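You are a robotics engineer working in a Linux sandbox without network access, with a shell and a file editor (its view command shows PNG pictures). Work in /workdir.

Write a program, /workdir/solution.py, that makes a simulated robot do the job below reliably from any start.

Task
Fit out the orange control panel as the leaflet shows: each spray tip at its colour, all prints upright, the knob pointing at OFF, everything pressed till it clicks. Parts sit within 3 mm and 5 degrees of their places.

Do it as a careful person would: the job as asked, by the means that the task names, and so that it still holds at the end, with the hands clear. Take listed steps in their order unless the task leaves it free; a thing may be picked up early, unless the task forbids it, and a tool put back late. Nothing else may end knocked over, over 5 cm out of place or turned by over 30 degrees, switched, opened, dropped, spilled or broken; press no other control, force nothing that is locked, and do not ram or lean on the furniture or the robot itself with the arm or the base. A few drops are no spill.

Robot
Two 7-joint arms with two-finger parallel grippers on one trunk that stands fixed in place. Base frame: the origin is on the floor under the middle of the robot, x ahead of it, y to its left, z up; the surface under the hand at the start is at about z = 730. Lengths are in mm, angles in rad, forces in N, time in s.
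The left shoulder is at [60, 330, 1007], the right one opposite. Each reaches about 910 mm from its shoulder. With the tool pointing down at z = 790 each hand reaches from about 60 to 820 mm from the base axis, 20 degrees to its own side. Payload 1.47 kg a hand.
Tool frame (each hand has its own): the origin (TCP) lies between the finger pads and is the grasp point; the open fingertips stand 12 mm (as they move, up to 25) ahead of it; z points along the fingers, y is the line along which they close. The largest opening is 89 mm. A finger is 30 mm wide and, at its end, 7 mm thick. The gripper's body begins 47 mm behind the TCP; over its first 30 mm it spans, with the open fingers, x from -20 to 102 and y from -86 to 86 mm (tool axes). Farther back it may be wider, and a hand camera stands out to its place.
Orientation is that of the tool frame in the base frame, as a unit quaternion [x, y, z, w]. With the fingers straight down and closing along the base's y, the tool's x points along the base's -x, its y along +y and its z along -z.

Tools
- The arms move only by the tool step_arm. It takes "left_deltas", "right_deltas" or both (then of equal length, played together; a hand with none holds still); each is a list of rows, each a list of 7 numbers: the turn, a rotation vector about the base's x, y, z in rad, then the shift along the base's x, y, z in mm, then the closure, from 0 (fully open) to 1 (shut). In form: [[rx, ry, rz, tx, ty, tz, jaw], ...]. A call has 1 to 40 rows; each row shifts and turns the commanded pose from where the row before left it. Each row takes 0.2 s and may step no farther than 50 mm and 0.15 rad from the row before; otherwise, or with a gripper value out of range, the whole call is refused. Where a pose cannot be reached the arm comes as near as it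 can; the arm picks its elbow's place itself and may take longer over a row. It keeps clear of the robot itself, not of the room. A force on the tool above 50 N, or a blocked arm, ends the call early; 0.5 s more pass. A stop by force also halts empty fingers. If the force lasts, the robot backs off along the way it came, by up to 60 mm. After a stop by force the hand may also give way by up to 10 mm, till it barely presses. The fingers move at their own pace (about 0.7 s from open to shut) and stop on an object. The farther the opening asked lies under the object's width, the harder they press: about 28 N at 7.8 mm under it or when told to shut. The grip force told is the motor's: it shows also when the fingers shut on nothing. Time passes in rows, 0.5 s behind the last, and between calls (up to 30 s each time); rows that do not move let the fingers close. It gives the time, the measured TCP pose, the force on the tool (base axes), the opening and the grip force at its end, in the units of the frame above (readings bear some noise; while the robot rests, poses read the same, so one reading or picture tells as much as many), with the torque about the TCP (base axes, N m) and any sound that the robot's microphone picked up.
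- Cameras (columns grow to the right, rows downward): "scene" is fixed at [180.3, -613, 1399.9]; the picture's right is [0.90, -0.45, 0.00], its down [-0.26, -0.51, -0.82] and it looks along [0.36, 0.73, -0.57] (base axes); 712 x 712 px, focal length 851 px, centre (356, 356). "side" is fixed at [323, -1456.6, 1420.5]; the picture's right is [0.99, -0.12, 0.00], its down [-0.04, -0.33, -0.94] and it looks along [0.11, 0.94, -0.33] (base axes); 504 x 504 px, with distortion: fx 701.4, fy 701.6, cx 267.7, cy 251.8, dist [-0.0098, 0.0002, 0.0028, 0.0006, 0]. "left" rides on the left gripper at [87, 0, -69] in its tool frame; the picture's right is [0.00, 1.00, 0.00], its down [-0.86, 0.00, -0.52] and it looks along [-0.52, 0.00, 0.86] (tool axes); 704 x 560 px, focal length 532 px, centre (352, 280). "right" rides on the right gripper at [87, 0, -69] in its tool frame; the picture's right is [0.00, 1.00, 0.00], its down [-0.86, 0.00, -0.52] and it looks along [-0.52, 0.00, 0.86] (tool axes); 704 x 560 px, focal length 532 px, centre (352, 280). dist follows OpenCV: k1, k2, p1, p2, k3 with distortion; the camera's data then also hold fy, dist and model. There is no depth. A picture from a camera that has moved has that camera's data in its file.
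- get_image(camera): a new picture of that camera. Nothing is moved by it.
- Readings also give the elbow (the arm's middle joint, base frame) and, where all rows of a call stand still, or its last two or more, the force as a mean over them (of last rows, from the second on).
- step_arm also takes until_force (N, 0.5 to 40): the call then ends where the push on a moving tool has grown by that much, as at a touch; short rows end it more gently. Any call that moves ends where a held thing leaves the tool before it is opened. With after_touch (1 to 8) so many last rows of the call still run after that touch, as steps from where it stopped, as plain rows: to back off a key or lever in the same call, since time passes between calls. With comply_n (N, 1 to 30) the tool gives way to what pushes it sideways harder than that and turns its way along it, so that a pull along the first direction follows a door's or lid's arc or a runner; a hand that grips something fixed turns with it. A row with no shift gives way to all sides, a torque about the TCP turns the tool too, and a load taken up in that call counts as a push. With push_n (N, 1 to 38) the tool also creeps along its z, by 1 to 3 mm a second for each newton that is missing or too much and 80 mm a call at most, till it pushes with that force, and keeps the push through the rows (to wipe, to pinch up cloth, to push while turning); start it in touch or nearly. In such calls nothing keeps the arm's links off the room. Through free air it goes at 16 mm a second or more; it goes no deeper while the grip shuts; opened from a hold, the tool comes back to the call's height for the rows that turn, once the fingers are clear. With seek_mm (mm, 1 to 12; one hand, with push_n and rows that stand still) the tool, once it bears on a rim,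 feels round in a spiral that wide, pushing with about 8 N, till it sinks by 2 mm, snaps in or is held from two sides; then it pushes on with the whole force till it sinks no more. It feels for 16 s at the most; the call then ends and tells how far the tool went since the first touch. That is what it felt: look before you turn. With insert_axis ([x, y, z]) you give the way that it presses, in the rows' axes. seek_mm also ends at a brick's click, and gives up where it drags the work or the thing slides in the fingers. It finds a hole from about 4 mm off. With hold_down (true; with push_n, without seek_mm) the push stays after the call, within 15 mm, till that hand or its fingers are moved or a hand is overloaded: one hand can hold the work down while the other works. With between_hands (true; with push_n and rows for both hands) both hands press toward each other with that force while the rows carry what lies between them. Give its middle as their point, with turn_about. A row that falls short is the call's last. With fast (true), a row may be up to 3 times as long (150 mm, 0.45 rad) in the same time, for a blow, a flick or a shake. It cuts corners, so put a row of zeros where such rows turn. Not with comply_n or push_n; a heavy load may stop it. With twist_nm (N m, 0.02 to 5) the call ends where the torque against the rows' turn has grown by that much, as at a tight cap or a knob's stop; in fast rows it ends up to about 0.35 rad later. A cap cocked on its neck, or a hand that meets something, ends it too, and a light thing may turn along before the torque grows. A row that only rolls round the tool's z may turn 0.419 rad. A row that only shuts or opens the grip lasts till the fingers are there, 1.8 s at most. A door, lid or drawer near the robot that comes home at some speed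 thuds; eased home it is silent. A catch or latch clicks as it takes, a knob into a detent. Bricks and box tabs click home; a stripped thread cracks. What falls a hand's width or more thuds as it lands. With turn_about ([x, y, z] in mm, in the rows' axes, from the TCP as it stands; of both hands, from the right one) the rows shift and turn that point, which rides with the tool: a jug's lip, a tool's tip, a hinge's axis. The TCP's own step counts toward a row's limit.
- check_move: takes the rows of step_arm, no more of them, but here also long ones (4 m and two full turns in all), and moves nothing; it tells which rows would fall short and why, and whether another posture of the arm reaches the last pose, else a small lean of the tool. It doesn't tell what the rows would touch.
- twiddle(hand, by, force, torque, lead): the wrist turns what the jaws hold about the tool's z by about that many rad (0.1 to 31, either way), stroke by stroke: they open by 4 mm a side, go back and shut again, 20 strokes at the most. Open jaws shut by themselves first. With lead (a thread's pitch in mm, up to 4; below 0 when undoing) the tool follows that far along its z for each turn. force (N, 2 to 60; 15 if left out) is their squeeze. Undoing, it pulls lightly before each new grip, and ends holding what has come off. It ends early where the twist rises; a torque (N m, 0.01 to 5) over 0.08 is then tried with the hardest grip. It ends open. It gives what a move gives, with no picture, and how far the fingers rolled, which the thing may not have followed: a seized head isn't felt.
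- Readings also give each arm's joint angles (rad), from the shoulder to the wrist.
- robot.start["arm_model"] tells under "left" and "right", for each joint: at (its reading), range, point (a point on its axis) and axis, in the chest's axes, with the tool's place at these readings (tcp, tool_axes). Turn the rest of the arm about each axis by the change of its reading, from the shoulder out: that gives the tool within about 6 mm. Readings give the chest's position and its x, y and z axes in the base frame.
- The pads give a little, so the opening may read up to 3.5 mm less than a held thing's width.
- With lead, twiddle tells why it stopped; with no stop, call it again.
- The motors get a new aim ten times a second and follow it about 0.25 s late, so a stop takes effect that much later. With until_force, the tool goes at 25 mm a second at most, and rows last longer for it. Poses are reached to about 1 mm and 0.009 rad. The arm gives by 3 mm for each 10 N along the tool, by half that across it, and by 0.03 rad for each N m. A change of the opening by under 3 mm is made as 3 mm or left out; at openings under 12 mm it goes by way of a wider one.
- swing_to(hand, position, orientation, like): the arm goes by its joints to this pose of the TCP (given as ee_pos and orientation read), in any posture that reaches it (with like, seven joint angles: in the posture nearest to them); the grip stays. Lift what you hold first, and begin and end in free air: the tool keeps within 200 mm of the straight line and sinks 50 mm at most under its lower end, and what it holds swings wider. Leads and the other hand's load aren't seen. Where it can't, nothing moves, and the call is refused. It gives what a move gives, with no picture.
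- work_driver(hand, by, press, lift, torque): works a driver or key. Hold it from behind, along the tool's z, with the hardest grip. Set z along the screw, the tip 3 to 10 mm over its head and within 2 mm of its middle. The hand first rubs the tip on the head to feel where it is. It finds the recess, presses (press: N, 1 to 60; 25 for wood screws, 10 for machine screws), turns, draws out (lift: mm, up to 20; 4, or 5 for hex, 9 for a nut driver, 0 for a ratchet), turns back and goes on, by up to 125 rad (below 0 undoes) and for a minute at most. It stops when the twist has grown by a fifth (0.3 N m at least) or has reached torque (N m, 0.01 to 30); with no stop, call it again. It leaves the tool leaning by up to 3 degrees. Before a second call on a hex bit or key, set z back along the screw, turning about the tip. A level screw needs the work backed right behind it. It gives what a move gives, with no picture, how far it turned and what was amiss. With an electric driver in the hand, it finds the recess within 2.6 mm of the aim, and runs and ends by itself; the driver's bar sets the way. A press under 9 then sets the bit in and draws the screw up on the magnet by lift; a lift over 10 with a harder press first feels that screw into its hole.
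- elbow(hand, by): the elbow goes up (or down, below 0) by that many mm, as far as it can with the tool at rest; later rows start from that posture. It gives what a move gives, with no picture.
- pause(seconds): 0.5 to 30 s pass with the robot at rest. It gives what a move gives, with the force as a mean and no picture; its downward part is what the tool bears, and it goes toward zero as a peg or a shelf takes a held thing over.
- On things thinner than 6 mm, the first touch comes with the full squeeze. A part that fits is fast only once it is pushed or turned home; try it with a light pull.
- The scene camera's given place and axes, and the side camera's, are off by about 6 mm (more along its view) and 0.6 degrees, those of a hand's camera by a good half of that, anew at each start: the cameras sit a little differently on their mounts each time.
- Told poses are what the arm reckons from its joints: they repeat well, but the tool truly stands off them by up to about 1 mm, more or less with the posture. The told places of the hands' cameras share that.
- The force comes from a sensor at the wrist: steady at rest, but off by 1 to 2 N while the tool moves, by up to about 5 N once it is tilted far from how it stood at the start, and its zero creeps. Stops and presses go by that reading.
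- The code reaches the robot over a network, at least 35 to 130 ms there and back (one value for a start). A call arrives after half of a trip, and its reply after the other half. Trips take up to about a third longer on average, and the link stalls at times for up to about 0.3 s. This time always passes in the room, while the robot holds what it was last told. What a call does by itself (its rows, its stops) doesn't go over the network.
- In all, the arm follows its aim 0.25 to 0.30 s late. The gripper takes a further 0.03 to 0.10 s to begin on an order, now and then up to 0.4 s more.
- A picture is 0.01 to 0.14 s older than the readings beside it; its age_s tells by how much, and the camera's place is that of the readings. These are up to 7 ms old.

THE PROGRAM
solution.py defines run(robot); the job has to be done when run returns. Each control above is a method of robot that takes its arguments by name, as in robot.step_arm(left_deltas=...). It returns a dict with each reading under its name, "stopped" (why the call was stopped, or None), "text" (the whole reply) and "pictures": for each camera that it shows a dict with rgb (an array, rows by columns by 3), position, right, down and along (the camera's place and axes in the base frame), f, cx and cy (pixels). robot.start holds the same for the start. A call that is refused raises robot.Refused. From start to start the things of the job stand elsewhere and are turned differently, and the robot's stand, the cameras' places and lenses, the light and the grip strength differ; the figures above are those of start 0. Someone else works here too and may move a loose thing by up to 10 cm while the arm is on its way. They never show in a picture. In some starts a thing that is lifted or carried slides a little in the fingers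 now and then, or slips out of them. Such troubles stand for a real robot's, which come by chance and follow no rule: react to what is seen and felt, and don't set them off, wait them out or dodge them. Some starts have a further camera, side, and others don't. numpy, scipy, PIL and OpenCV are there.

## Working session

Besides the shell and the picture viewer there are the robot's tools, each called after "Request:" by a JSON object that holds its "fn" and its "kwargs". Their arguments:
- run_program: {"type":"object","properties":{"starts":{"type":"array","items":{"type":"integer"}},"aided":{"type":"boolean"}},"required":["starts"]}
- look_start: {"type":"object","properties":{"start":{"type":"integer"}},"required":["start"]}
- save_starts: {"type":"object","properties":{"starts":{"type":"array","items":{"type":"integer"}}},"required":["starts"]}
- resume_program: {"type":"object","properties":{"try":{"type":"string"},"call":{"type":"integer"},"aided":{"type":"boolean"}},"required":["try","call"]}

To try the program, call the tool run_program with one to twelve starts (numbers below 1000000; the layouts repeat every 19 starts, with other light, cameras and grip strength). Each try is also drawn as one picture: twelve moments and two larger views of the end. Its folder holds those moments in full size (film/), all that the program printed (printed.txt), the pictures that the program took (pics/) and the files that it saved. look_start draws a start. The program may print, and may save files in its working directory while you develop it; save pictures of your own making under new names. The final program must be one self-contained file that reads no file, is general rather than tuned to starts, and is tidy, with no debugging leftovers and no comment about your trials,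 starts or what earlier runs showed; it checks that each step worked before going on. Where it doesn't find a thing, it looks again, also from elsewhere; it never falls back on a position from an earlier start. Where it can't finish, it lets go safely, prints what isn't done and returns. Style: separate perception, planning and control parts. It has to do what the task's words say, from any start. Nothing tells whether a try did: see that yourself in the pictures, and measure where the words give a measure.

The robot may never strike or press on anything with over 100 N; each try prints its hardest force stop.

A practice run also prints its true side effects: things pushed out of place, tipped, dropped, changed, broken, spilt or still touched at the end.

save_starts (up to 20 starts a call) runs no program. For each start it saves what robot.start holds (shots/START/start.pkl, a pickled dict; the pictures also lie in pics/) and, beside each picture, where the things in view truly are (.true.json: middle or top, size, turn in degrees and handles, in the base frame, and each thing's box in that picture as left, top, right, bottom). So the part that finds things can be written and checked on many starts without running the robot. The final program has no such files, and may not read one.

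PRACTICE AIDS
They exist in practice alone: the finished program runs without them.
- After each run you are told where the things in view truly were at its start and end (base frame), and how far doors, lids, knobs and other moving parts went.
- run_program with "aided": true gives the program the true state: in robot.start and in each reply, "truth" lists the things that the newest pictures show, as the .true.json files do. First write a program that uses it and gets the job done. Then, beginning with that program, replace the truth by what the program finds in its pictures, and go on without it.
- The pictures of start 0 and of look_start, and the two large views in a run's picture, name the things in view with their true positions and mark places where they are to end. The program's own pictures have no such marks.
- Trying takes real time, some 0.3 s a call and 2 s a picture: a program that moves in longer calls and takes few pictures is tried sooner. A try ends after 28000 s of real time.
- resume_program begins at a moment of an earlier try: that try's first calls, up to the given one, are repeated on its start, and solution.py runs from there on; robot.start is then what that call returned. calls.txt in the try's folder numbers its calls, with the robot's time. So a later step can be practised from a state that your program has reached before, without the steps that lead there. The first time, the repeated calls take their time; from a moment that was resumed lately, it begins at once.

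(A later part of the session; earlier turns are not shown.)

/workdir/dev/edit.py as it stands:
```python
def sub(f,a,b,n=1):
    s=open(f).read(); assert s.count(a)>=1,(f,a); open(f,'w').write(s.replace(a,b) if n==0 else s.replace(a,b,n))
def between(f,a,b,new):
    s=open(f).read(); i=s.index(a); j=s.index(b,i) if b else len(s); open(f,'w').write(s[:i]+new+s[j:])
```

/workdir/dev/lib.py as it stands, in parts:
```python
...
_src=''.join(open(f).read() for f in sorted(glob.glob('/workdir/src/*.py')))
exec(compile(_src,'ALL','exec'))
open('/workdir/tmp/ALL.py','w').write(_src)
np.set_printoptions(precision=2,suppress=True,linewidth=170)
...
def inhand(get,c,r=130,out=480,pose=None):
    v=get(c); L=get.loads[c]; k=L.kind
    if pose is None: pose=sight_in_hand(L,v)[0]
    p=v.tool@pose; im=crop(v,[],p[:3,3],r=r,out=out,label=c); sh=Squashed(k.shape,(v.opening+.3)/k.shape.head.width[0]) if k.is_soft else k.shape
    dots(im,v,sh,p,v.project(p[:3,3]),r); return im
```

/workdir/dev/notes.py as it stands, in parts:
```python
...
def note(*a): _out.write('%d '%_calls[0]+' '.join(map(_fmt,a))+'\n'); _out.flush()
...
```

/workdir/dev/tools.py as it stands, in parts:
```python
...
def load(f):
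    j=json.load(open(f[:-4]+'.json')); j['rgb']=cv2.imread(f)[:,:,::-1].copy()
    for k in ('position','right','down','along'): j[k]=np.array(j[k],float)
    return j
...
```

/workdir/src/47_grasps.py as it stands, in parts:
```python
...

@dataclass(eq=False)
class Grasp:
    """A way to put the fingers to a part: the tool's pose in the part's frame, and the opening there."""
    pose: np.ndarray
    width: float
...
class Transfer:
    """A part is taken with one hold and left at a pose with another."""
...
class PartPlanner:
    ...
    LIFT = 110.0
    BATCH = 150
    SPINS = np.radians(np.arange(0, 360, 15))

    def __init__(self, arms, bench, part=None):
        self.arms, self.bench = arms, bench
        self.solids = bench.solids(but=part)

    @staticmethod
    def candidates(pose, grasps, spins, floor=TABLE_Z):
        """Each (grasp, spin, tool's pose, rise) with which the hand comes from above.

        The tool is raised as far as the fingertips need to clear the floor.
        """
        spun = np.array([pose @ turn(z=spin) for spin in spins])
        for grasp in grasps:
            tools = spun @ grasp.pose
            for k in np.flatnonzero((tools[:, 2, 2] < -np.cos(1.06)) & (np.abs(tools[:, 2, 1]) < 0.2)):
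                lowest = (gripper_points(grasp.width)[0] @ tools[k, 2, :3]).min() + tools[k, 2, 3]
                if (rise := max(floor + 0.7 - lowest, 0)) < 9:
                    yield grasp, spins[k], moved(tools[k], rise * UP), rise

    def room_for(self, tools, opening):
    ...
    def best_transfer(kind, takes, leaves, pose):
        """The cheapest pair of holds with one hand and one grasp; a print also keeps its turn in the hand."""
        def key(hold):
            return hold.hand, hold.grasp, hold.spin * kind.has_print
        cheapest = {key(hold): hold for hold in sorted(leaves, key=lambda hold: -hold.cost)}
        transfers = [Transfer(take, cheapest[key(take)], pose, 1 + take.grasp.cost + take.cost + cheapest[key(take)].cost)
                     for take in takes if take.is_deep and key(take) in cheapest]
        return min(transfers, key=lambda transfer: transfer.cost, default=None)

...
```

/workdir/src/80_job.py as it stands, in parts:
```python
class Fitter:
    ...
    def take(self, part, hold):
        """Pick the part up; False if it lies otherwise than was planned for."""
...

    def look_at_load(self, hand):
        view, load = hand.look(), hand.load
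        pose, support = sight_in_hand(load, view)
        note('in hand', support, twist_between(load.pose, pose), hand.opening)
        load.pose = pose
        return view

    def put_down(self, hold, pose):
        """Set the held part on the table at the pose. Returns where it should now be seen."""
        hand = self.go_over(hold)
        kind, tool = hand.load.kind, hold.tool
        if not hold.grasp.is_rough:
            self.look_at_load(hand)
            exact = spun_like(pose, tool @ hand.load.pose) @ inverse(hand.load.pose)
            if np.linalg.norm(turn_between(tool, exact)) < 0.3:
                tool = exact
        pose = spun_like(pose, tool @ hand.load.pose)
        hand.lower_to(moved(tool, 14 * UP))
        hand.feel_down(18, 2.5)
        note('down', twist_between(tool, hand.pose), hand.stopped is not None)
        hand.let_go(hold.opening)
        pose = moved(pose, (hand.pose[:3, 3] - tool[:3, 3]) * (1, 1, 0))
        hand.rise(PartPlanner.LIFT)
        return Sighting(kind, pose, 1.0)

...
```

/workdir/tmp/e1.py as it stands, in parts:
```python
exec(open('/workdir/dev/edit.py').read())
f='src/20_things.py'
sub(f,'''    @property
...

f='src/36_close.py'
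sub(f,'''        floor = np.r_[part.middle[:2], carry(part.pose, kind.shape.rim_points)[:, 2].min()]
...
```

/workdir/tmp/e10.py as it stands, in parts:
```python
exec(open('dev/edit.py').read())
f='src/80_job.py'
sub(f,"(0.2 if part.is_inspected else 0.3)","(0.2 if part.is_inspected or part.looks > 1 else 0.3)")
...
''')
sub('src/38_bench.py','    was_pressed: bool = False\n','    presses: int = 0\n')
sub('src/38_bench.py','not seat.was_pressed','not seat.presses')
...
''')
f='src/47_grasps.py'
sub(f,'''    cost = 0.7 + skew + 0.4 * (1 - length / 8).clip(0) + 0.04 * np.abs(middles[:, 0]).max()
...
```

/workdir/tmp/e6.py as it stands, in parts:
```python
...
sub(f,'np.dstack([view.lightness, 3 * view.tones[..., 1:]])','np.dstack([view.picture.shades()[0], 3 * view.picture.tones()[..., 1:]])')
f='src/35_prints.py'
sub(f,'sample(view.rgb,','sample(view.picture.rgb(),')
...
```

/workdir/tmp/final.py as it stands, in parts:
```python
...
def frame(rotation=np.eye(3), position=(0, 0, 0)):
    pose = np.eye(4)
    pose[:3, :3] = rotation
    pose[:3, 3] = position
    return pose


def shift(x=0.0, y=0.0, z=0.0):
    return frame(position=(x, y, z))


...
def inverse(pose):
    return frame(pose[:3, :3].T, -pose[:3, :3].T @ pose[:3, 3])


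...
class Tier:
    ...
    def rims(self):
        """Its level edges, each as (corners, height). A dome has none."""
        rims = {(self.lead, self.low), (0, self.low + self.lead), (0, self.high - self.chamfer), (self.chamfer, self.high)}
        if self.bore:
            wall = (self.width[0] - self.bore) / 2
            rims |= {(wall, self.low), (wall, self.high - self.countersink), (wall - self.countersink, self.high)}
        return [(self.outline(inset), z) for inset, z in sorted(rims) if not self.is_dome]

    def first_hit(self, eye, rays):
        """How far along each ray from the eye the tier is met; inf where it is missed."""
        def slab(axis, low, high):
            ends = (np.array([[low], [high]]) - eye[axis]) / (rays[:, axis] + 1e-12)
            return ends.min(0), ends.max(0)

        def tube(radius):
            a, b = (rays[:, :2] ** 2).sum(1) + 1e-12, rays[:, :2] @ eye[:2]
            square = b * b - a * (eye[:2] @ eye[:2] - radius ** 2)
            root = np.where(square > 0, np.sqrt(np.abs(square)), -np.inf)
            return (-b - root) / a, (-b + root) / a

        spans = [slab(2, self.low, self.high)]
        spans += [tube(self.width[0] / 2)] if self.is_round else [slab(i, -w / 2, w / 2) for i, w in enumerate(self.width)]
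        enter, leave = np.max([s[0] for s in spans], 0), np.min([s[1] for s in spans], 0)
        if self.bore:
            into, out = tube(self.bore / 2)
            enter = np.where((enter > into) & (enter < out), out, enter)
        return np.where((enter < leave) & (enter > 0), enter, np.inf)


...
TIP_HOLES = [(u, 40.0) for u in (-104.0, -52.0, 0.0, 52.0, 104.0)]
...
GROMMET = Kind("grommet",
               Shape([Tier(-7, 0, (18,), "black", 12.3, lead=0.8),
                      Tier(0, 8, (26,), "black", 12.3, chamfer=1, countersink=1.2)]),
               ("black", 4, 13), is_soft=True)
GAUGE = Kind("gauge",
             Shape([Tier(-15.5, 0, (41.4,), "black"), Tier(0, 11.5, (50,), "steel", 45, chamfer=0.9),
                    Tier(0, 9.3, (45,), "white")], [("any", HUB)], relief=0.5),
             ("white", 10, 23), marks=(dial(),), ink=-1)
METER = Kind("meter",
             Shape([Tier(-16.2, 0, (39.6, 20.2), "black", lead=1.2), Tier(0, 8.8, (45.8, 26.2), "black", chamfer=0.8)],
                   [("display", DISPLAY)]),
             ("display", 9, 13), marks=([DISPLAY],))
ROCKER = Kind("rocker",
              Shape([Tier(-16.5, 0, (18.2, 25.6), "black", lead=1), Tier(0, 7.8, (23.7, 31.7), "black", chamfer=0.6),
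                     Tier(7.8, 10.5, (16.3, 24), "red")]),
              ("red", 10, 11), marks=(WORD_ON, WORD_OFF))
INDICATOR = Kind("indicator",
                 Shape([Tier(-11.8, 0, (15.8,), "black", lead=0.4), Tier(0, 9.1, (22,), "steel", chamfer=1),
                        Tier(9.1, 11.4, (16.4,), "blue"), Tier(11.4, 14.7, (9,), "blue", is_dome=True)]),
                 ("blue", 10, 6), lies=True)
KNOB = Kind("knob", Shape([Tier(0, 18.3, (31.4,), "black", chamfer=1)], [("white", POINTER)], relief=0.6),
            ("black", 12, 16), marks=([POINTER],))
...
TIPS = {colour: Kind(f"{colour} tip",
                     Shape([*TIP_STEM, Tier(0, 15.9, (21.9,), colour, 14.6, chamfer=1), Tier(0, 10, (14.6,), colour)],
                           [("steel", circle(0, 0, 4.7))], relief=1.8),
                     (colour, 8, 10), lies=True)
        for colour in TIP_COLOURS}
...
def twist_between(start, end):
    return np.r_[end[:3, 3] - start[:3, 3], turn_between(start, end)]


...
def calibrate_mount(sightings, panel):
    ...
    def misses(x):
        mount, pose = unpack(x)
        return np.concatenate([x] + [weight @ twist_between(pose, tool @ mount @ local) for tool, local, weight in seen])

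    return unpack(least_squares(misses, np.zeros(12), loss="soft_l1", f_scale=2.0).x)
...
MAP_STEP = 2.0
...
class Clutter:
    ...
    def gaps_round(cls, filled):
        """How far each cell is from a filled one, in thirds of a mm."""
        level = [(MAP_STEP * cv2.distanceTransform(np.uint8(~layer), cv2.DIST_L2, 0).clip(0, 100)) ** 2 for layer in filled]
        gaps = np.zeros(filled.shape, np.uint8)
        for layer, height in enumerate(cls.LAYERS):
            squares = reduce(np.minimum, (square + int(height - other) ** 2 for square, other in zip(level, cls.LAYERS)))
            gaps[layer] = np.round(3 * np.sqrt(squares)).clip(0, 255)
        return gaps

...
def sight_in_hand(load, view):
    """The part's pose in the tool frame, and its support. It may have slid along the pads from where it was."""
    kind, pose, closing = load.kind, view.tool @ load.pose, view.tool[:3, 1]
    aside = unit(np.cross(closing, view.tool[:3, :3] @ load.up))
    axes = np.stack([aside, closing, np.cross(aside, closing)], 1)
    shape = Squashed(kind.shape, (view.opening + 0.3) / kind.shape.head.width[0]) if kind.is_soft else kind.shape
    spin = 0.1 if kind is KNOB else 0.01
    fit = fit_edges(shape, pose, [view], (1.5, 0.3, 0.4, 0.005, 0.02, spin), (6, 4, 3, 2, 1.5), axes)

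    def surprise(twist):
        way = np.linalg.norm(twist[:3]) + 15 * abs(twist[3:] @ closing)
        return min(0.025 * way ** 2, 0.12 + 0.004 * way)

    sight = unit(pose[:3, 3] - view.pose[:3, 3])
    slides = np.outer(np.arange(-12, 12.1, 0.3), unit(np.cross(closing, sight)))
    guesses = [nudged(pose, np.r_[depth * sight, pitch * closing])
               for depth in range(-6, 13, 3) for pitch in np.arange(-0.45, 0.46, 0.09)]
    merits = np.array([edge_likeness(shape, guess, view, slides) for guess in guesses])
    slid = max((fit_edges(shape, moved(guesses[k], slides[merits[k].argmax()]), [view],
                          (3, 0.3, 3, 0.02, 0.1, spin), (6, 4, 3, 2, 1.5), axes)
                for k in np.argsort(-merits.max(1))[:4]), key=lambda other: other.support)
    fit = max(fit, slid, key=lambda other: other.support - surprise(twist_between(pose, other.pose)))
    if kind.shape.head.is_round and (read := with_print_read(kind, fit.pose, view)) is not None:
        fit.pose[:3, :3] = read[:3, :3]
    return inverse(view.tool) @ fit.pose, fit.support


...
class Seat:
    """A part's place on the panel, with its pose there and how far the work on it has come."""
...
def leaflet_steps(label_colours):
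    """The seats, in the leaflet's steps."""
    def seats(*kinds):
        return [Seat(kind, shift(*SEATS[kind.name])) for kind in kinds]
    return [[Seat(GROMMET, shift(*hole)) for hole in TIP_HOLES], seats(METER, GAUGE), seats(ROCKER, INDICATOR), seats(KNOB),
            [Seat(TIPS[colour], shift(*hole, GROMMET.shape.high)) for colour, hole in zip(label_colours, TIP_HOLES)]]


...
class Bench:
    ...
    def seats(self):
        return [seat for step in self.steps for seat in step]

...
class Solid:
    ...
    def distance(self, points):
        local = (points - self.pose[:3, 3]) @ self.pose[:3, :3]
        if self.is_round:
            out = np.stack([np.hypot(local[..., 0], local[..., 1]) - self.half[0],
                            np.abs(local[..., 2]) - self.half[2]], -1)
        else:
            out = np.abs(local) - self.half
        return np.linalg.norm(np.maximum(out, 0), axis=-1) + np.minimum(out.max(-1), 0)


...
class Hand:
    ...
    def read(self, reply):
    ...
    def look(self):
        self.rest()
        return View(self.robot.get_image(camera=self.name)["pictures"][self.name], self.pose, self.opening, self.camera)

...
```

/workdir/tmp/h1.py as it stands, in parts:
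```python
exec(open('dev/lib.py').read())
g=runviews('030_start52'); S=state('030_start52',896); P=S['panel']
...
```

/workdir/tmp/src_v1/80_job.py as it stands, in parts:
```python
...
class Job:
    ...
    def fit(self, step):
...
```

```bash
cd /workdir && cat > tmp/ed.py <<'E'
exec(open('dev/edit.py').read())
T='src/20_things.py'
sub(T,'''        rims = {(self.lead, self.low), (0, self.low + self.lead), (0, self.high - self.chamfer), (self.chamfer, self.high)}
''','''        rims = {(self.lead, self.low), (0, self.low + self.lead),
                (0, self.high - self.chamfer), (self.chamfer, self.high)}
''')
sub(T,'''        spans += [tube(self.width[0] / 2)] if self.is_round else [slab(i, -w / 2, w / 2) for i, w in enumerate(self.width)]
''','''        if self.is_round:
            spans += [tube(self.width[0] / 2)]
        else:
            spans += [slab(axis, -width / 2, width / 2) for axis, width in enumerate(self.width)]
''')
sub('src/32_calib.py','''        return np.concatenate([x] + [weight @ twist_between(pose, tool @ mount @ local) for tool, local, weight in seen])
''','''        twists = [weight @ twist_between(pose, tool @ mount @ local) for tool, local, weight in seen]
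        return np.concatenate([x, *twists])
''')
between('src/35_prints.py','        level = [(MAP_STEP','            gaps[layer] =','''        level = [cv2.distanceTransform(np.uint8(~layer), cv2.DIST_L2, 0).clip(0, 100) for layer in filled]
        level = [(MAP_STEP * cells) ** 2 for cells in level]
        gaps = np.zeros(filled.shape, np.uint8)
        for layer, height in enumerate(cls.LAYERS):
            squares = reduce(np.minimum, (square + int(height - z) ** 2 for square, z in zip(level, cls.LAYERS)))
''')
between('src/38_bench.py','    return [[Seat(GROMMET','\n\n@dataclass\nclass Bench','''    grommets = [Seat(GROMMET, shift(*hole)) for hole in TIP_HOLES]
    tips = [Seat(TIPS[colour], shift(*hole, GROMMET.shape.high)) for colour, hole in zip(label_colours, TIP_HOLES)]
    return [grommets, seats(METER, GAUGE), seats(ROCKER, INDICATOR), seats(KNOB), tips]
''')
between('src/47_grasps.py','        transfers = [Transfer(take','        return min(transfers','''        pairs = [(take, cheapest[key(take)]) for take in takes if take.is_deep and key(take) in cheapest]
        transfers = [Transfer(take, leave, pose, 1 + take.grasp.cost + take.cost + leave.cost) for take, leave in pairs]
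''')
sub('src/36_close.py','''    return inverse(view.tool) @ fit.pose, fit.support
''','''    note('in hand', fit.support, twist_between(load.pose, inverse(view.tool) @ fit.pose), view.opening)
    return inverse(view.tool) @ fit.pose
''')
sub('src/36_close.py',"The part's pose in the tool frame, and its support. It may","The part's pose in the tool frame. It may")
between('src/80_job.py','    def look_at_load','    def put_down','''    @staticmethod
    def look_at_load(hand):
        view = hand.look()
        hand.load.pose = sight_in_hand(hand.load, view)
        return view

''')
sub('dev/lib.py','sight_in_hand(L,v)[0]','sight_in_hand(L,v)')
sub('dev/lib.py',"exec(compile(_src,'ALL','exec'))","exec(compile(_src,'ALL','exec'))\ndef note(*a): pass")
E
python3 tmp/ed.py; python3 dev/final.py tmp/final.py; sh build.sh
```

```text
LOCAL read_labels {'row'}
UNUSED run
UNUSED __str__
2595 lines
```

Request:
{"fn": "run_program", "kwargs": {"starts": [56,57,58,59,60,61,62,63,64,65,66,67]}}

```text
start 56: the program ran to its end; ended at 1902 s after 1138 calls; force stops 2, the hardest at 50 N; side effects: none; picture: runs/032_start56/film.png
truly, at the start (base frame, mm): control panel middle [649.0, 122.0, 753.0], turned -75.0 degrees; grommet middle [442.0, 78.0, 737.0], turned 166.0 degrees; red spray tip middle [646.0, -126.0, 741.0], turned -111.0 degrees; grommet middle [618.0, 381.0, 737.0], turned -48.0 degrees; yellow spray tip middle [323.0, -106.0, 741.0], turned -29.0 degrees; grommet middle [411.0, 168.0, 737.0], turned 35.0 degrees; green spray tip middle [750.0, -131.0, 741.0], turned 163.0 degrees; grommet middle [522.0, 327.0, 737.0], turned 96.0 degrees; white spray tip middle [541.0, -85.0, 750.0], turned -90.0 degrees; grommet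 middle [408.0, 283.0, 737.0], turned -71.0 degrees; black spray tip middle [591.0, -117.0, 741.0], turned 173.0 degrees; pressure gauge middle [283.0, 211.0, 743.0], turned -102.0 degrees; hour meter middle [522.0, -141.0, 742.0], turned 118.0 degrees; blue indicator middle [370.0, 105.0, 741.0], turned -111.0 degrees; rocker unit middle [426.0, -23.0, 744.0], turned 34.0 degrees; soap knob middle [490.0, 131.0, 739.0], turned -114.0 degrees
truly, at the end (base frame, mm): control panel middle [655.0, 121.0, 753.0], turned -75.0 degrees; grommet middle [666.0, 232.0, 765.0], turned 91.0 degrees; red spray tip middle [666.0, 232.0, 772.0], turned -153.0 degrees; grommet middle [721.0, 31.0, 765.0], turned 134.0 degrees; yellow spray tip middle [680.0, 182.0, 772.0], turned -164.0 degrees; grommet middle [680.0, 182.0, 765.0], turned 158.0 degrees; green spray tip middle [694.0, 131.0, 772.0], turned -176.0 degrees; grommet middle [694.0, 131.0, 765.0], turned -23.0 degrees; white spray tip middle [707.0, 81.0, 772.0], turned 104.0 degrees; grommet middle [707.0, 81.0, 765.0], turned 83.0 degrees; black spray tip middle [721.0, 31.0, 771.0], turned -106.0 degrees; pressure gauge middle [595.0, 210.0, 762.0], turned -74.0 degrees; hour meter middle [613.0, 147.0, 761.0], turned -75.0 degrees; blue indicator middle [626.0, 97.0, 766.0], turned 122.0 degrees; rocker unit middle [637.0, 56.0, 763.0], turned -75.0 degrees; soap knob middle [651.0, 6.0, 774.0], turned -75.0 degrees
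Setback: the black tip hasn't clicked.
The panel is fitted out.

start 57: the program ran to its end; ended at 1665 s after 968 calls; force stops 0; side effects: none; picture: runs/032_start57/film.png
truly, at the start (base frame, mm): control panel middle [620.0, 115.0, 753.0], turned -90.0 degrees; grommet middle [398.0, -16.0, 737.0], turned 142.0 degrees; red spray tip middle [629.0, -85.0, 750.0], turned -90.0 degrees; grommet middle [402.0, 286.0, 737.0], turned -139.0 degrees; yellow spray tip middle [430.0, -126.0, 741.0], turned 36.0 degrees; grommet middle [723.0, 89.0, 737.0], turned -174.0 degrees; green spray tip middle [726.0, -155.0, 741.0], turned -180.0 degrees; grommet middle [402.0, 151.0, 737.0], turned 76.0 degrees; white spray tip middle [528.0, -122.0, 741.0], turned -113.0 degrees; grommet middle [329.0, 312.0, 737.0], turned 113.0 degrees; black spray tip middle [567.0, -153.0, 741.0], turned 63.0 degrees; pressure gauge middle [474.0, 122.0, 743.0], turned 89.0 degrees; hour meter middle [472.0, 13.0, 742.0], turned 162.0 degrees; blue indicator middle [538.0, 411.0, 741.0], turned 89.0 degrees; rocker unit middle [493.0, 299.0, 744.0], turned 122.0 degrees; soap knob middle [486.0, 201.0, 739.0], turned -45.0 degrees
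truly, at the end (base frame, mm): control panel middle [623.0, 110.0, 753.0], turned -88.0 degrees; grommet middle [660.0, 215.0, 765.0], turned -109.0 degrees; red spray tip middle [660.0, 215.0, 772.0], turned -149.0 degrees; grommet middle [663.0, 111.0, 765.0], turned 132.0 degrees; yellow spray tip middle [662.0, 163.0, 772.0], turned -104.0 degrees; grommet middle [664.0, 59.0, 765.0], turned 55.0 degrees; green spray tip middle [663.0, 111.0, 772.0], turned -167.0 degrees; grommet middle [662.0, 163.0, 765.0], turned 67.0 degrees; white spray tip middle [664.0, 59.0, 772.0], turned 119.0 degrees; grommet middle [666.0, 7.0, 765.0], turned 157.0 degrees; black spray tip middle [666.0, 7.0, 772.0], turned 75.0 degrees; pressure gauge middle [586.0, 211.0, 762.0], turned -90.0 degrees; hour meter middle [588.0, 145.0, 761.0], turned -88.0 degrees; blue indicator middle [590.0, 93.0, 766.0], turned 77.0 degrees; rocker unit middle [591.0, 51.0, 763.0], turned -88.0 degrees; soap knob middle [592.0, -1.0, 774.0], turned -88.0 degrees
The panel is fitted out.

start 58: the program ran to its end; ended at 1570 s after 998 calls; force stops 0; side effects: none; picture: runs/032_start58/film.png
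truly, at the start (base frame, mm): control panel middle [601.0, 177.0, 753.0], turned -97.0 degrees; grommet middle [631.0, 401.0, 737.0], turned -16.0 degrees; red spray tip middle [629.0, -35.0, 750.0], turned -90.0 degrees; grommet middle [801.0, 394.0, 737.0], turned 55.0 degrees; yellow spray tip middle [315.0, 46.0, 741.0], turned -83.0 degrees; grommet middle [457.0, 457.0, 737.0], turned -33.0 degrees; green spray tip middle [673.0, -35.0, 750.0], turned -90.0 degrees; grommet middle [422.0, 402.0, 737.0], turned -81.0 degrees; white spray tip middle [408.0, -35.0, 741.0], turned -135.0 degrees; grommet middle [694.0, 443.0, 737.0], turned -144.0 degrees; black spray tip middle [521.0, 2.0, 741.0], turned 173.0 degrees; pressure gauge middle [450.0, 151.0, 743.0], turned 135.0 degrees; hour meter middle [443.0, 321.0, 742.0], turned 140.0 degrees; blue indicator middle [626.0, 447.0, 741.0], turned 179.0 degrees; rocker unit middle [576.0, 408.0, 744.0], turned -52.0 degrees; soap knob middle [405.0, 242.0, 739.0], turned -117.0 degrees
truly, at the end (base frame, mm): control panel middle [606.0, 176.0, 753.0], turned -96.0 degrees; grommet middle [651.0, 224.0, 765.0], turned -169.0 degrees; red spray tip middle [657.0, 275.0, 772.0], turned 70.0 degrees; grommet middle [636.0, 68.0, 765.0], turned -56.0 degrees; yellow spray tip middle [651.0, 224.0, 772.0], turned 175.0 degrees; grommet middle [641.0, 120.0, 765.0], turned -58.0 degrees; green spray tip middle [646.0, 172.0, 772.0], turned 129.0 degrees; grommet middle [657.0, 275.0, 765.0], turned 122.0 degrees; white spray tip middle [641.0, 120.0, 772.0], turned -110.0 degrees; grommet middle [646.0, 172.0, 765.0], turned -29.0 degrees; black spray tip middle [636.0, 68.0, 772.0], turned -72.0 degrees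; pressure gauge middle [583.0, 281.0, 762.0], turned -95.0 degrees; hour meter middle [576.0, 215.0, 761.0], turned -96.0 degrees; blue indicator middle [571.0, 163.0, 766.0], turned -121.0 degrees; rocker unit middle [567.0, 122.0, 763.0], turned -96.0 degrees; soap knob middle [561.0, 70.0, 774.0], turned -95.0 degrees
The panel is fitted out.

start 59: the program ran to its end; ended at 2528 s after 1403 calls; force stops 1, the hardest at 50 N; side effects: none; picture: runs/032_start59/film.png
truly, at the start (base frame, mm): control panel middle [682.0, 100.0, 753.0], turned 84.0 degrees; grommet middle [705.0, 376.0, 737.0], turned -121.0 degrees; red spray tip middle [741.0, -131.0, 741.0], turned -146.0 degrees; grommet middle [328.0, 234.0, 737.0], turned 133.0 degrees; yellow spray tip middle [486.0, -27.0, 741.0], turned -179.0 degrees; grommet middle [792.0, 430.0, 737.0], turned 32.0 degrees; green spray tip middle [814.0, -126.0, 741.0], turned 29.0 degrees; grommet middle [523.0, 366.0, 737.0], turned 118.0 degrees; white spray tip middle [591.0, -85.0, 750.0], turned -90.0 degrees; grommet middle [588.0, 311.0, 737.0], turned 14.0 degrees; black spray tip middle [635.0, -85.0, 750.0], turned -90.0 degrees; pressure gauge middle [540.0, 118.0, 743.0], turned -103.0 degrees; hour meter middle [423.0, -47.0, 742.0], turned 8.0 degrees; blue indicator middle [547.0, 218.0, 741.0], turned 170.0 degrees; rocker unit middle [449.0, 165.0, 744.0], turned -64.0 degrees; soap knob middle [487.0, 35.0, 739.0], turned 18.0 degrees
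truly, at the end (base frame, mm): control panel middle [686.0, 99.0, 753.0], turned 83.0 degrees; grommet middle [640.0, 52.0, 765.0], turned 98.0 degrees; red spray tip middle [634.0, 0.0, 772.0], turned -100.0 degrees; grommet middle [658.0, 207.0, 765.0], turned -56.0 degrees; yellow spray tip middle [640.0, 52.0, 772.0], turned 143.0 degrees; grommet middle [652.0, 155.0, 765.0], turned 15.0 degrees; green spray tip middle [646.0, 104.0, 772.0], turned -45.0 degrees; grommet middle [646.0, 104.0, 765.0], turned 79.0 degrees; white spray tip middle [652.0, 155.0, 772.0], turned 9.0 degrees; grommet middle [634.0, 0.0, 765.0], turned 48.0 degrees; black spray tip middle [658.0, 207.0, 772.0], turned -159.0 degrees; pressure gauge middle [708.0, -6.0, 762.0], turned 83.0 degrees; hour meter middle [715.0, 59.0, 761.0], turned 83.0 degrees; blue indicator middle [721.0, 111.0, 766.0], turned 61.0 degrees; rocker unit middle [726.0, 153.0, 763.0], turned 83.0 degrees; soap knob middle [732.0, 204.0, 774.0], turned 83.0 degrees
Setback: the grommet slipped out of the fingers.
Setback: the grommet slipped out of the fingers.
Setback: the grommet isn't where it was.
Setback: the green tip slipped out of the fingers.
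The panel is fitted out.

start 60: the program ran to its end; ended at 1514 s after 933 calls; force stops 0; side effects: none; picture: runs/032_start60/film.png
truly, at the start (base frame, mm): control panel middle [615.0, 102.0, 753.0], turned -88.0 degrees; grommet middle [727.0, 200.0, 737.0], turned 136.0 degrees; red spray tip middle [629.0, -85.0, 750.0], turned -90.0 degrees; grommet middle [384.0, -23.0, 737.0], turned 97.0 degrees; yellow spray tip middle [324.0, 59.0, 741.0], turned -132.0 degrees; grommet middle [729.0, 21.0, 737.0], turned -124.0 degrees; green spray tip middle [750.0, -118.0, 741.0], turned 69.0 degrees; grommet middle [533.0, 409.0, 737.0], turned 50.0 degrees; white spray tip middle [541.0, -85.0, 750.0], turned -90.0 degrees; grommet middle [495.0, 80.0, 737.0], turned -60.0 degrees; black spray tip middle [487.0, -124.0, 741.0], turned 111.0 degrees; pressure gauge middle [469.0, 17.0, 743.0], turned 7.0 degrees; hour meter middle [483.0, 249.0, 742.0], turned -27.0 degrees; blue indicator middle [384.0, 316.0, 741.0], turned -136.0 degrees; rocker unit middle [595.0, 305.0, 744.0], turned -87.0 degrees; soap knob middle [480.0, 183.0, 739.0], turned 97.0 degrees
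truly, at the end (base frame, mm): control panel middle [622.0, 100.0, 753.0], turned -88.0 degrees; grommet middle [662.0, 101.0, 765.0], turned -42.0 degrees; red spray tip middle [658.0, 205.0, 772.0], turned -148.0 degrees; grommet middle [660.0, 153.0, 765.0], turned -63.0 degrees; yellow spray tip middle [660.0, 153.0, 772.0], turned -162.0 degrees; grommet middle [664.0, 49.0, 765.0], turned 109.0 degrees; green spray tip middle [662.0, 101.0, 772.0], turned -177.0 degrees; grommet middle [666.0, -3.0, 765.0], turned -155.0 degrees; white spray tip middle [664.0, 49.0, 772.0], turned 48.0 degrees; grommet middle [658.0, 205.0, 765.0], turned 168.0 degrees; black spray tip middle [666.0, -2.0, 772.0], turned -73.0 degrees; pressure gauge middle [584.0, 200.0, 762.0], turned -87.0 degrees; hour meter middle [587.0, 134.0, 761.0], turned -88.0 degrees; blue indicator middle [589.0, 82.0, 766.0], turned 7.0 degrees; rocker unit middle [590.0, 41.0, 763.0], turned -88.0 degrees; soap knob middle [592.0, -11.0, 774.0], turned -87.0 degrees
The panel is fitted out.

start 61: the program ran to its end; ended at 1935 s after 1188 calls; force stops 2, the hardest at 50 N; side effects: none; picture: runs/032_start61/film.png
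truly, at the start (base frame, mm): control panel middle [670.0, 165.0, 753.0], turned -90.0 degrees; grommet middle [363.0, 358.0, 737.0], turned 42.0 degrees; red spray tip middle [679.0, -35.0, 750.0], turned -90.0 degrees; grommet middle [469.0, 127.0, 737.0], turned 46.0 degrees; yellow spray tip middle [547.0, 28.0, 741.0], turned 90.0 degrees; grommet middle [695.0, 394.0, 737.0], turned 38.0 degrees; green spray tip middle [771.0, 122.0, 741.0], turned 165.0 degrees; grommet middle [780.0, 289.0, 737.0], turned -113.0 degrees; white spray tip middle [491.0, -117.0, 741.0], turned 171.0 degrees; grommet middle [605.0, 442.0, 737.0], turned 129.0 degrees; black spray tip middle [635.0, -35.0, 750.0], turned -90.0 degrees; pressure gauge middle [447.0, 278.0, 743.0], turned -86.0 degrees; hour meter middle [535.0, 114.0, 742.0], turned -46.0 degrees; blue indicator middle [518.0, 303.0, 741.0], turned 113.0 degrees; rocker unit middle [781.0, 228.0, 744.0], turned 143.0 degrees; soap knob middle [437.0, 54.0, 739.0], turned 46.0 degrees
truly, at the end (base frame, mm): control panel middle [676.0, 165.0, 753.0], turned -90.0 degrees; grommet middle [716.0, 165.0, 765.0], turned -150.0 degrees; red spray tip middle [716.0, 269.0, 772.0], turned -121.0 degrees; grommet middle [716.0, 269.0, 765.0], turned -135.0 degrees; yellow spray tip middle [716.0, 217.0, 772.0], turned -165.0 degrees; grommet middle [716.0, 217.0, 765.0], turned 7.0 degrees; green spray tip middle [716.0, 165.0, 772.0], turned 169.0 degrees; grommet middle [715.0, 113.0, 765.0], turned 157.0 degrees; white spray tip middle [715.0, 113.0, 772.0], turned 179.0 degrees; grommet middle [715.0, 61.0, 765.0], turned -80.0 degrees; black spray tip middle [715.0, 61.0, 772.0], turned -61.0 degrees;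 pressure gauge middle [642.0, 267.0, 762.0], turned -90.0 degrees; hour meter middle [642.0, 201.0, 761.0], turned -90.0 degrees; blue indicator middle [642.0, 149.0, 766.0], turned -47.0 degrees; rocker unit middle [641.0, 107.0, 763.0], turned -90.0 degrees; soap knob middle [641.0, 55.0, 774.0], turned -90.0 degrees
Setback: the indicator slipped out of the fingers.
Setback: the indicator isn't where it was.
The panel is fitted out.

start 62: the program ran to its end; ended at 1875 s after 1118 calls; force stops 0; side effects: none; picture: runs/032_start62/film.png
truly, at the start (base frame, mm): control panel middle [728.0, 113.0, 753.0], turned -87.0 degrees; grommet middle [747.0, 337.0, 737.0], turned 72.0 degrees; red spray tip middle [679.0, -85.0, 750.0], turned -90.0 degrees; grommet middle [486.0, 374.0, 737.0], turned -165.0 degrees; yellow spray tip middle [379.0, -83.0, 741.0], turned 167.0 degrees; grommet middle [782.0, 384.0, 737.0], turned 178.0 degrees; green spray tip middle [772.0, -110.0, 741.0], turned 113.0 degrees; grommet middle [644.0, 392.0, 737.0], turned 25.0 degrees; white spray tip middle [588.0, -49.0, 741.0], turned -81.0 degrees; grommet middle [477.0, 131.0, 737.0], turned 72.0 degrees; black spray tip middle [635.0, -85.0, 750.0], turned -90.0 degrees; pressure gauge middle [595.0, 302.0, 743.0], turned 116.0 degrees; hour meter middle [578.0, 30.0, 742.0], turned 36.0 degrees; blue indicator middle [433.0, 329.0, 741.0], turned 77.0 degrees; rocker unit middle [471.0, -28.0, 744.0], turned 14.0 degrees; soap knob middle [587.0, 218.0, 739.0], turned 146.0 degrees
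truly, at the end (base frame, mm): control panel middle [728.0, 121.0, 753.0], turned -90.0 degrees; grommet middle [768.0, 173.0, 765.0], turned -49.0 degrees; red spray tip middle [768.0, 225.0, 772.0], turned -105.0 degrees; grommet middle [768.0, 121.0, 765.0], turned 61.0 degrees; yellow spray tip middle [768.0, 173.0, 772.0], turned -163.0 degrees; grommet middle [768.0, 17.0, 765.0], turned 99.0 degrees; green spray tip middle [768.0, 121.0, 772.0], turned 151.0 degrees; grommet middle [768.0, 69.0, 765.0], turned -135.0 degrees; white spray tip middle [768.0, 69.0, 772.0], turned 180.0 degrees; grommet middle [768.0, 225.0, 765.0], turned 32.0 degrees; black spray tip middle [768.0, 17.0, 772.0], turned -91.0 degrees; pressure gauge middle [694.0, 223.0, 762.0], turned -90.0 degrees; hour meter middle [694.0, 157.0, 761.0], turned -90.0 degrees; blue indicator middle [694.0, 105.0, 766.0], turned 76.0 degrees; rocker unit middle [694.0, 63.0, 763.0], turned -90.0 degrees; soap knob middle [694.0, 11.0, 774.0], turned -89.0 degrees
Setback: the yellow tip hasn't clicked.
Setback: the green tip hasn't clicked.
The panel is fitted out.

start 63: the program ran to its end; ended at 1705 s after 1029 calls; force stops 0; side effects: none; picture: runs/032_start63/film.png
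truly, at the start (base frame, mm): control panel middle [633.0, 123.0, 753.0], turned -91.0 degrees; grommet middle [620.0, 393.0, 737.0], turned -154.0 degrees; red spray tip middle [629.0, -85.0, 750.0], turned -90.0 degrees; grommet middle [414.0, 334.0, 737.0], turned 15.0 degrees; yellow spray tip middle [482.0, -195.0, 741.0], turned 5.0 degrees; grommet middle [526.0, 366.0, 737.0], turned -111.0 degrees; green spray tip middle [744.0, -82.0, 741.0], turned -179.0 degrees; grommet middle [517.0, 440.0, 737.0], turned 123.0 degrees; white spray tip middle [422.0, -93.0, 741.0], turned -149.0 degrees; grommet middle [387.0, 251.0, 737.0], turned -62.0 degrees; black spray tip middle [592.0, -120.0, 741.0], turned 101.0 degrees; pressure gauge middle [495.0, 62.0, 743.0], turned 40.0 degrees; hour meter middle [477.0, -22.0, 742.0], turned -6.0 degrees; blue indicator middle [748.0, 124.0, 741.0], turned -150.0 degrees; rocker unit middle [423.0, 33.0, 744.0], turned 93.0 degrees; soap knob middle [469.0, 228.0, 739.0], turned 16.0 degrees
truly, at the end (base frame, mm): control panel middle [636.0, 121.0, 753.0], turned -90.0 degrees; grommet middle [675.0, 69.0, 765.0], turned -40.0 degrees; red spray tip middle [676.0, 225.0, 772.0], turned 88.0 degrees; grommet middle [676.0, 225.0, 765.0], turned 44.0 degrees; yellow spray tip middle [676.0, 173.0, 772.0], turned -105.0 degrees; grommet middle [676.0, 121.0, 765.0], turned 39.0 degrees; green spray tip middle [676.0, 121.0, 772.0], turned -168.0 degrees; grommet middle [675.0, 17.0, 765.0], turned -88.0 degrees; white spray tip middle [675.0, 69.0, 772.0], turned -119.0 degrees; grommet middle [676.0, 173.0, 765.0], turned 107.0 degrees; black spray tip middle [675.0, 17.0, 772.0], turned -79.0 degrees; pressure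 gauge middle [602.0, 223.0, 762.0], turned -92.0 degrees; hour meter middle [602.0, 157.0, 761.0], turned -90.0 degrees; blue indicator middle [602.0, 105.0, 766.0], turned 87.0 degrees; rocker unit middle [601.0, 63.0, 763.0], turned -90.0 degrees; soap knob middle [601.0, 11.0, 774.0], turned -90.0 degrees
The panel is fitted out.

start 64: the program ran to its end; ended at 1848 s after 1107 calls; force stops 2, the hardest at 50 N; side effects: none; picture: runs/032_start64/film.png
truly, at the start (base frame, mm): control panel middle [620.0, 238.0, 753.0], turned -88.0 degrees; grommet middle [447.0, 154.0, 737.0], turned 150.0 degrees; red spray tip middle [629.0, 15.0, 750.0], turned -90.0 degrees; grommet middle [740.0, 261.0, 737.0], turned -51.0 degrees; yellow spray tip middle [366.0, 44.0, 741.0], turned -155.0 degrees; grommet middle [559.0, 439.0, 737.0], turned -60.0 degrees; green spray tip middle [756.0, 56.0, 741.0], turned 136.0 degrees; grommet middle [327.0, 334.0, 737.0], turned -165.0 degrees; white spray tip middle [501.0, -80.0, 741.0], turned -127.0 degrees; grommet middle [657.0, 541.0, 737.0], turned -103.0 degrees; black spray tip middle [585.0, 15.0, 750.0], turned -90.0 degrees; pressure gauge middle [455.0, 248.0, 743.0], turned -18.0 degrees; hour meter middle [441.0, -53.0, 742.0], turned -109.0 degrees; blue indicator middle [432.0, 489.0, 741.0], turned -60.0 degrees; rocker unit middle [732.0, 133.0, 744.0], turned 1.0 degrees; soap knob middle [384.0, 286.0, 739.0], turned 14.0 degrees
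truly, at the end (base frame, mm): control panel middle [630.0, 241.0, 753.0], turned -87.0 degrees; grommet middle [665.0, 347.0, 765.0], turned 67.0 degrees; red spray tip middle [665.0, 347.0, 772.0], turned 93.0 degrees; grommet middle [670.0, 243.0, 765.0], turned 116.0 degrees; yellow spray tip middle [667.0, 295.0, 772.0], turned -142.0 degrees; grommet middle [667.0, 295.0, 765.0], turned 39.0 degrees; green spray tip middle [670.0, 243.0, 772.0], turned 171.0 degrees; grommet middle [673.0, 191.0, 765.0], turned 133.0 degrees; white spray tip middle [672.0, 191.0, 772.0], turned -126.0 degrees; grommet middle [675.0, 139.0, 765.0], turned 52.0 degrees; black spray tip middle [675.0, 139.0, 772.0], turned -10.0 degrees; pressure gauge middle [591.0, 341.0, 762.0], turned -88.0 degrees; hour meter middle [594.0, 275.0, 761.0], turned -87.0 degrees; blue indicator middle [597.0, 224.0, 766.0], turned 109.0 degrees; rocker unit middle [599.0, 182.0, 763.0], turned -87.0 degrees; soap knob middle [601.0, 130.0, 774.0], turned -87.0 degrees
Setback: the right arm has no clear way.
Setback: the right arm has no clear way.
Setback: the right arm has no clear way.
Setback: the right arm has no clear way.
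The panel is fitted out.

start 65: the program ran to its end; ended at 1499 s after 941 calls; force stops 1, the hardest at 50 N; side effects: none; picture: runs/032_start65/film.png
truly, at the start (base frame, mm): control panel middle [672.0, 151.0, 753.0], turned -90.0 degrees; grommet middle [685.0, 439.0, 737.0], turned -88.0 degrees; red spray tip middle [679.0, -35.0, 750.0], turned -90.0 degrees; grommet middle [661.0, 376.0, 737.0], turned 74.0 degrees; yellow spray tip middle [471.0, -137.0, 741.0], turned 53.0 degrees; grommet middle [559.0, 298.0, 737.0], turned 48.0 degrees; green spray tip middle [835.0, -51.0, 741.0], turned 23.0 degrees; grommet middle [780.0, 293.0, 737.0], turned -53.0 degrees; white spray tip middle [514.0, 6.0, 741.0], turned -20.0 degrees; grommet middle [779.0, 404.0, 737.0], turned -7.0 degrees; black spray tip middle [635.0, -35.0, 750.0], turned -90.0 degrees; pressure gauge middle [366.0, 22.0, 743.0], turned -6.0 degrees; hour meter middle [404.0, 320.0, 742.0], turned -72.0 degrees; blue indicator middle [608.0, 492.0, 741.0], turned 57.0 degrees; rocker unit middle [783.0, 167.0, 744.0], turned 14.0 degrees; soap knob middle [535.0, 210.0, 739.0], turned 57.0 degrees
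truly, at the end (base frame, mm): control panel middle [675.0, 150.0, 753.0], turned -91.0 degrees; grommet middle [714.0, 45.0, 765.0], turned 122.0 degrees; red spray tip middle [716.0, 253.0, 772.0], turned 166.0 degrees; grommet middle [715.0, 201.0, 765.0], turned -135.0 degrees; yellow spray tip middle [715.0, 201.0, 772.0], turned -166.0 degrees; grommet middle [716.0, 253.0, 765.0], turned 96.0 degrees; green spray tip middle [715.0, 149.0, 772.0], turned -179.0 degrees; grommet middle [714.0, 97.0, 765.0], turned -173.0 degrees; white spray tip middle [714.0, 97.0, 772.0], turned 180.0 degrees; grommet middle [715.0, 149.0, 765.0], turned 23.0 degrees; black spray tip middle [714.0, 45.0, 772.0], turned -152.0 degrees; pressure gauge middle [642.0, 252.0, 762.0], turned -92.0 degrees; hour meter middle [641.0, 186.0, 761.0], turned -91.0 degrees; blue indicator middle [641.0, 134.0, 766.0], turned 74.0 degrees; rocker unit middle [640.0, 92.0, 763.0], turned -91.0 degrees; soap knob middle [640.0, 40.0, 774.0], turned -90.0 degrees
The panel is fitted out.

start 66: the program ran to its end; ended at 1789 s after 1009 calls; force stops 0; side effects: none; picture: runs/032_start66/film.png
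truly, at the start (base frame, mm): control panel middle [663.0, 128.0, 753.0], turned -87.0 degrees; grommet middle [520.0, -11.0, 737.0], turned 77.0 degrees; red spray tip middle [684.0, -117.0, 741.0], turned -73.0 degrees; grommet middle [773.0, 257.0, 737.0], turned 2.0 degrees; yellow spray tip middle [415.0, 2.0, 741.0], turned 2.0 degrees; grommet middle [533.0, 110.0, 737.0], turned 118.0 degrees; green spray tip middle [780.0, -11.0, 741.0], turned 8.0 degrees; grommet middle [688.0, 325.0, 737.0], turned 164.0 degrees; white spray tip middle [590.0, -123.0, 741.0], turned 42.0 degrees; grommet middle [530.0, 317.0, 737.0], turned -139.0 degrees; black spray tip middle [633.0, -118.0, 741.0], turned -21.0 degrees; pressure gauge middle [421.0, -67.0, 743.0], turned -53.0 degrees; hour meter middle [435.0, 69.0, 742.0], turned 123.0 degrees; blue indicator middle [377.0, 302.0, 741.0], turned -180.0 degrees; rocker unit middle [435.0, 264.0, 744.0], turned -74.0 degrees; soap knob middle [526.0, 228.0, 739.0], turned -119.0 degrees
truly, at the end (base frame, mm): control panel middle [664.0, 129.0, 753.0], turned -87.0 degrees; grommet middle [699.0, 235.0, 765.0], turned 158.0 degrees; red spray tip middle [699.0, 235.0, 772.0], turned 128.0 degrees; grommet middle [709.0, 27.0, 765.0], turned -82.0 degrees; yellow spray tip middle [701.0, 183.0, 772.0], turned 179.0 degrees; grommet middle [701.0, 183.0, 765.0], turned -61.0 degrees; green spray tip middle [704.0, 131.0, 772.0], turned 132.0 degrees; grommet middle [706.0, 79.0, 765.0], turned 20.0 degrees; white spray tip middle [706.0, 79.0, 772.0], turned 168.0 degrees; grommet middle [704.0, 131.0, 765.0], turned 87.0 degrees; black spray tip middle [709.0, 27.0, 772.0], turned -155.0 degrees; pressure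 gauge middle [625.0, 230.0, 762.0], turned -88.0 degrees; hour meter middle [628.0, 164.0, 761.0], turned -87.0 degrees; blue indicator middle [631.0, 112.0, 766.0], turned -102.0 degrees; rocker unit middle [633.0, 70.0, 763.0], turned -87.0 degrees; soap knob middle [635.0, 18.0, 774.0], turned -86.0 degrees
The panel is fitted out.

start 67: the program ran to its end; ended at 2033 s after 1149 calls; force stops 0; side effects: none; picture: runs/032_start67/film.png
truly, at the start (base frame, mm): control panel middle [590.0, 143.0, 753.0], turned -85.0 degrees; grommet middle [397.0, 206.0, 737.0], turned 129.0 degrees; red spray tip middle [629.0, -85.0, 750.0], turned -90.0 degrees; grommet middle [733.0, 267.0, 737.0], turned 121.0 degrees; yellow spray tip middle [466.0, 64.0, 741.0], turned 39.0 degrees; grommet middle [452.0, 123.0, 737.0], turned 60.0 degrees; green spray tip middle [747.0, -124.0, 741.0], turned -16.0 degrees; grommet middle [671.0, 383.0, 737.0], turned -170.0 degrees; white spray tip middle [515.0, -52.0, 741.0], turned -169.0 degrees; grommet middle [581.0, 451.0, 737.0], turned 53.0 degrees; black spray tip middle [685.0, -157.0, 741.0], turned 11.0 degrees; pressure gauge middle [427.0, -127.0, 743.0], turned 161.0 degrees; hour meter middle [464.0, 217.0, 742.0], turned -65.0 degrees; blue indicator middle [698.0, 429.0, 741.0], turned 10.0 degrees; rocker unit middle [495.0, 416.0, 744.0], turned -170.0 degrees; soap knob middle [416.0, -16.0, 739.0], turned -68.0 degrees
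truly, at the end (base frame, mm): control panel middle [597.0, 134.0, 753.0], turned -85.0 degrees; grommet middle [637.0, 138.0, 765.0], turned 43.0 degrees; red spray tip middle [627.0, 242.0, 772.0], turned 126.0 degrees; grommet middle [627.0, 242.0, 765.0], turned 142.0 degrees; yellow spray tip middle [632.0, 190.0, 772.0], turned -85.0 degrees; grommet middle [632.0, 190.0, 765.0], turned -88.0 degrees; green spray tip middle [637.0, 138.0, 772.0], turned -84.0 degrees; grommet middle [642.0, 86.0, 765.0], turned -179.0 degrees; white spray tip middle [642.0, 86.0, 772.0], turned -119.0 degrees; grommet middle [647.0, 35.0, 765.0], turned -167.0 degrees; black spray tip middle [647.0, 35.0, 772.0], turned -120.0 degrees; pressure gauge middle [554.0, 233.0, 762.0], turned -84.0 degrees; hour meter middle [560.0, 167.0, 761.0], turned -85.0 degrees; blue indicator middle [565.0, 115.0, 766.0], turned -100.0 degrees; rocker unit middle [569.0, 74.0, 763.0], turned -85.0 degrees; soap knob middle [573.0, 22.0, 774.0], turned -85.0 degrees
Setback: the grommet isn't where it was.
Setback: the right hand met something on its way down.
The panel is fitted out.
```

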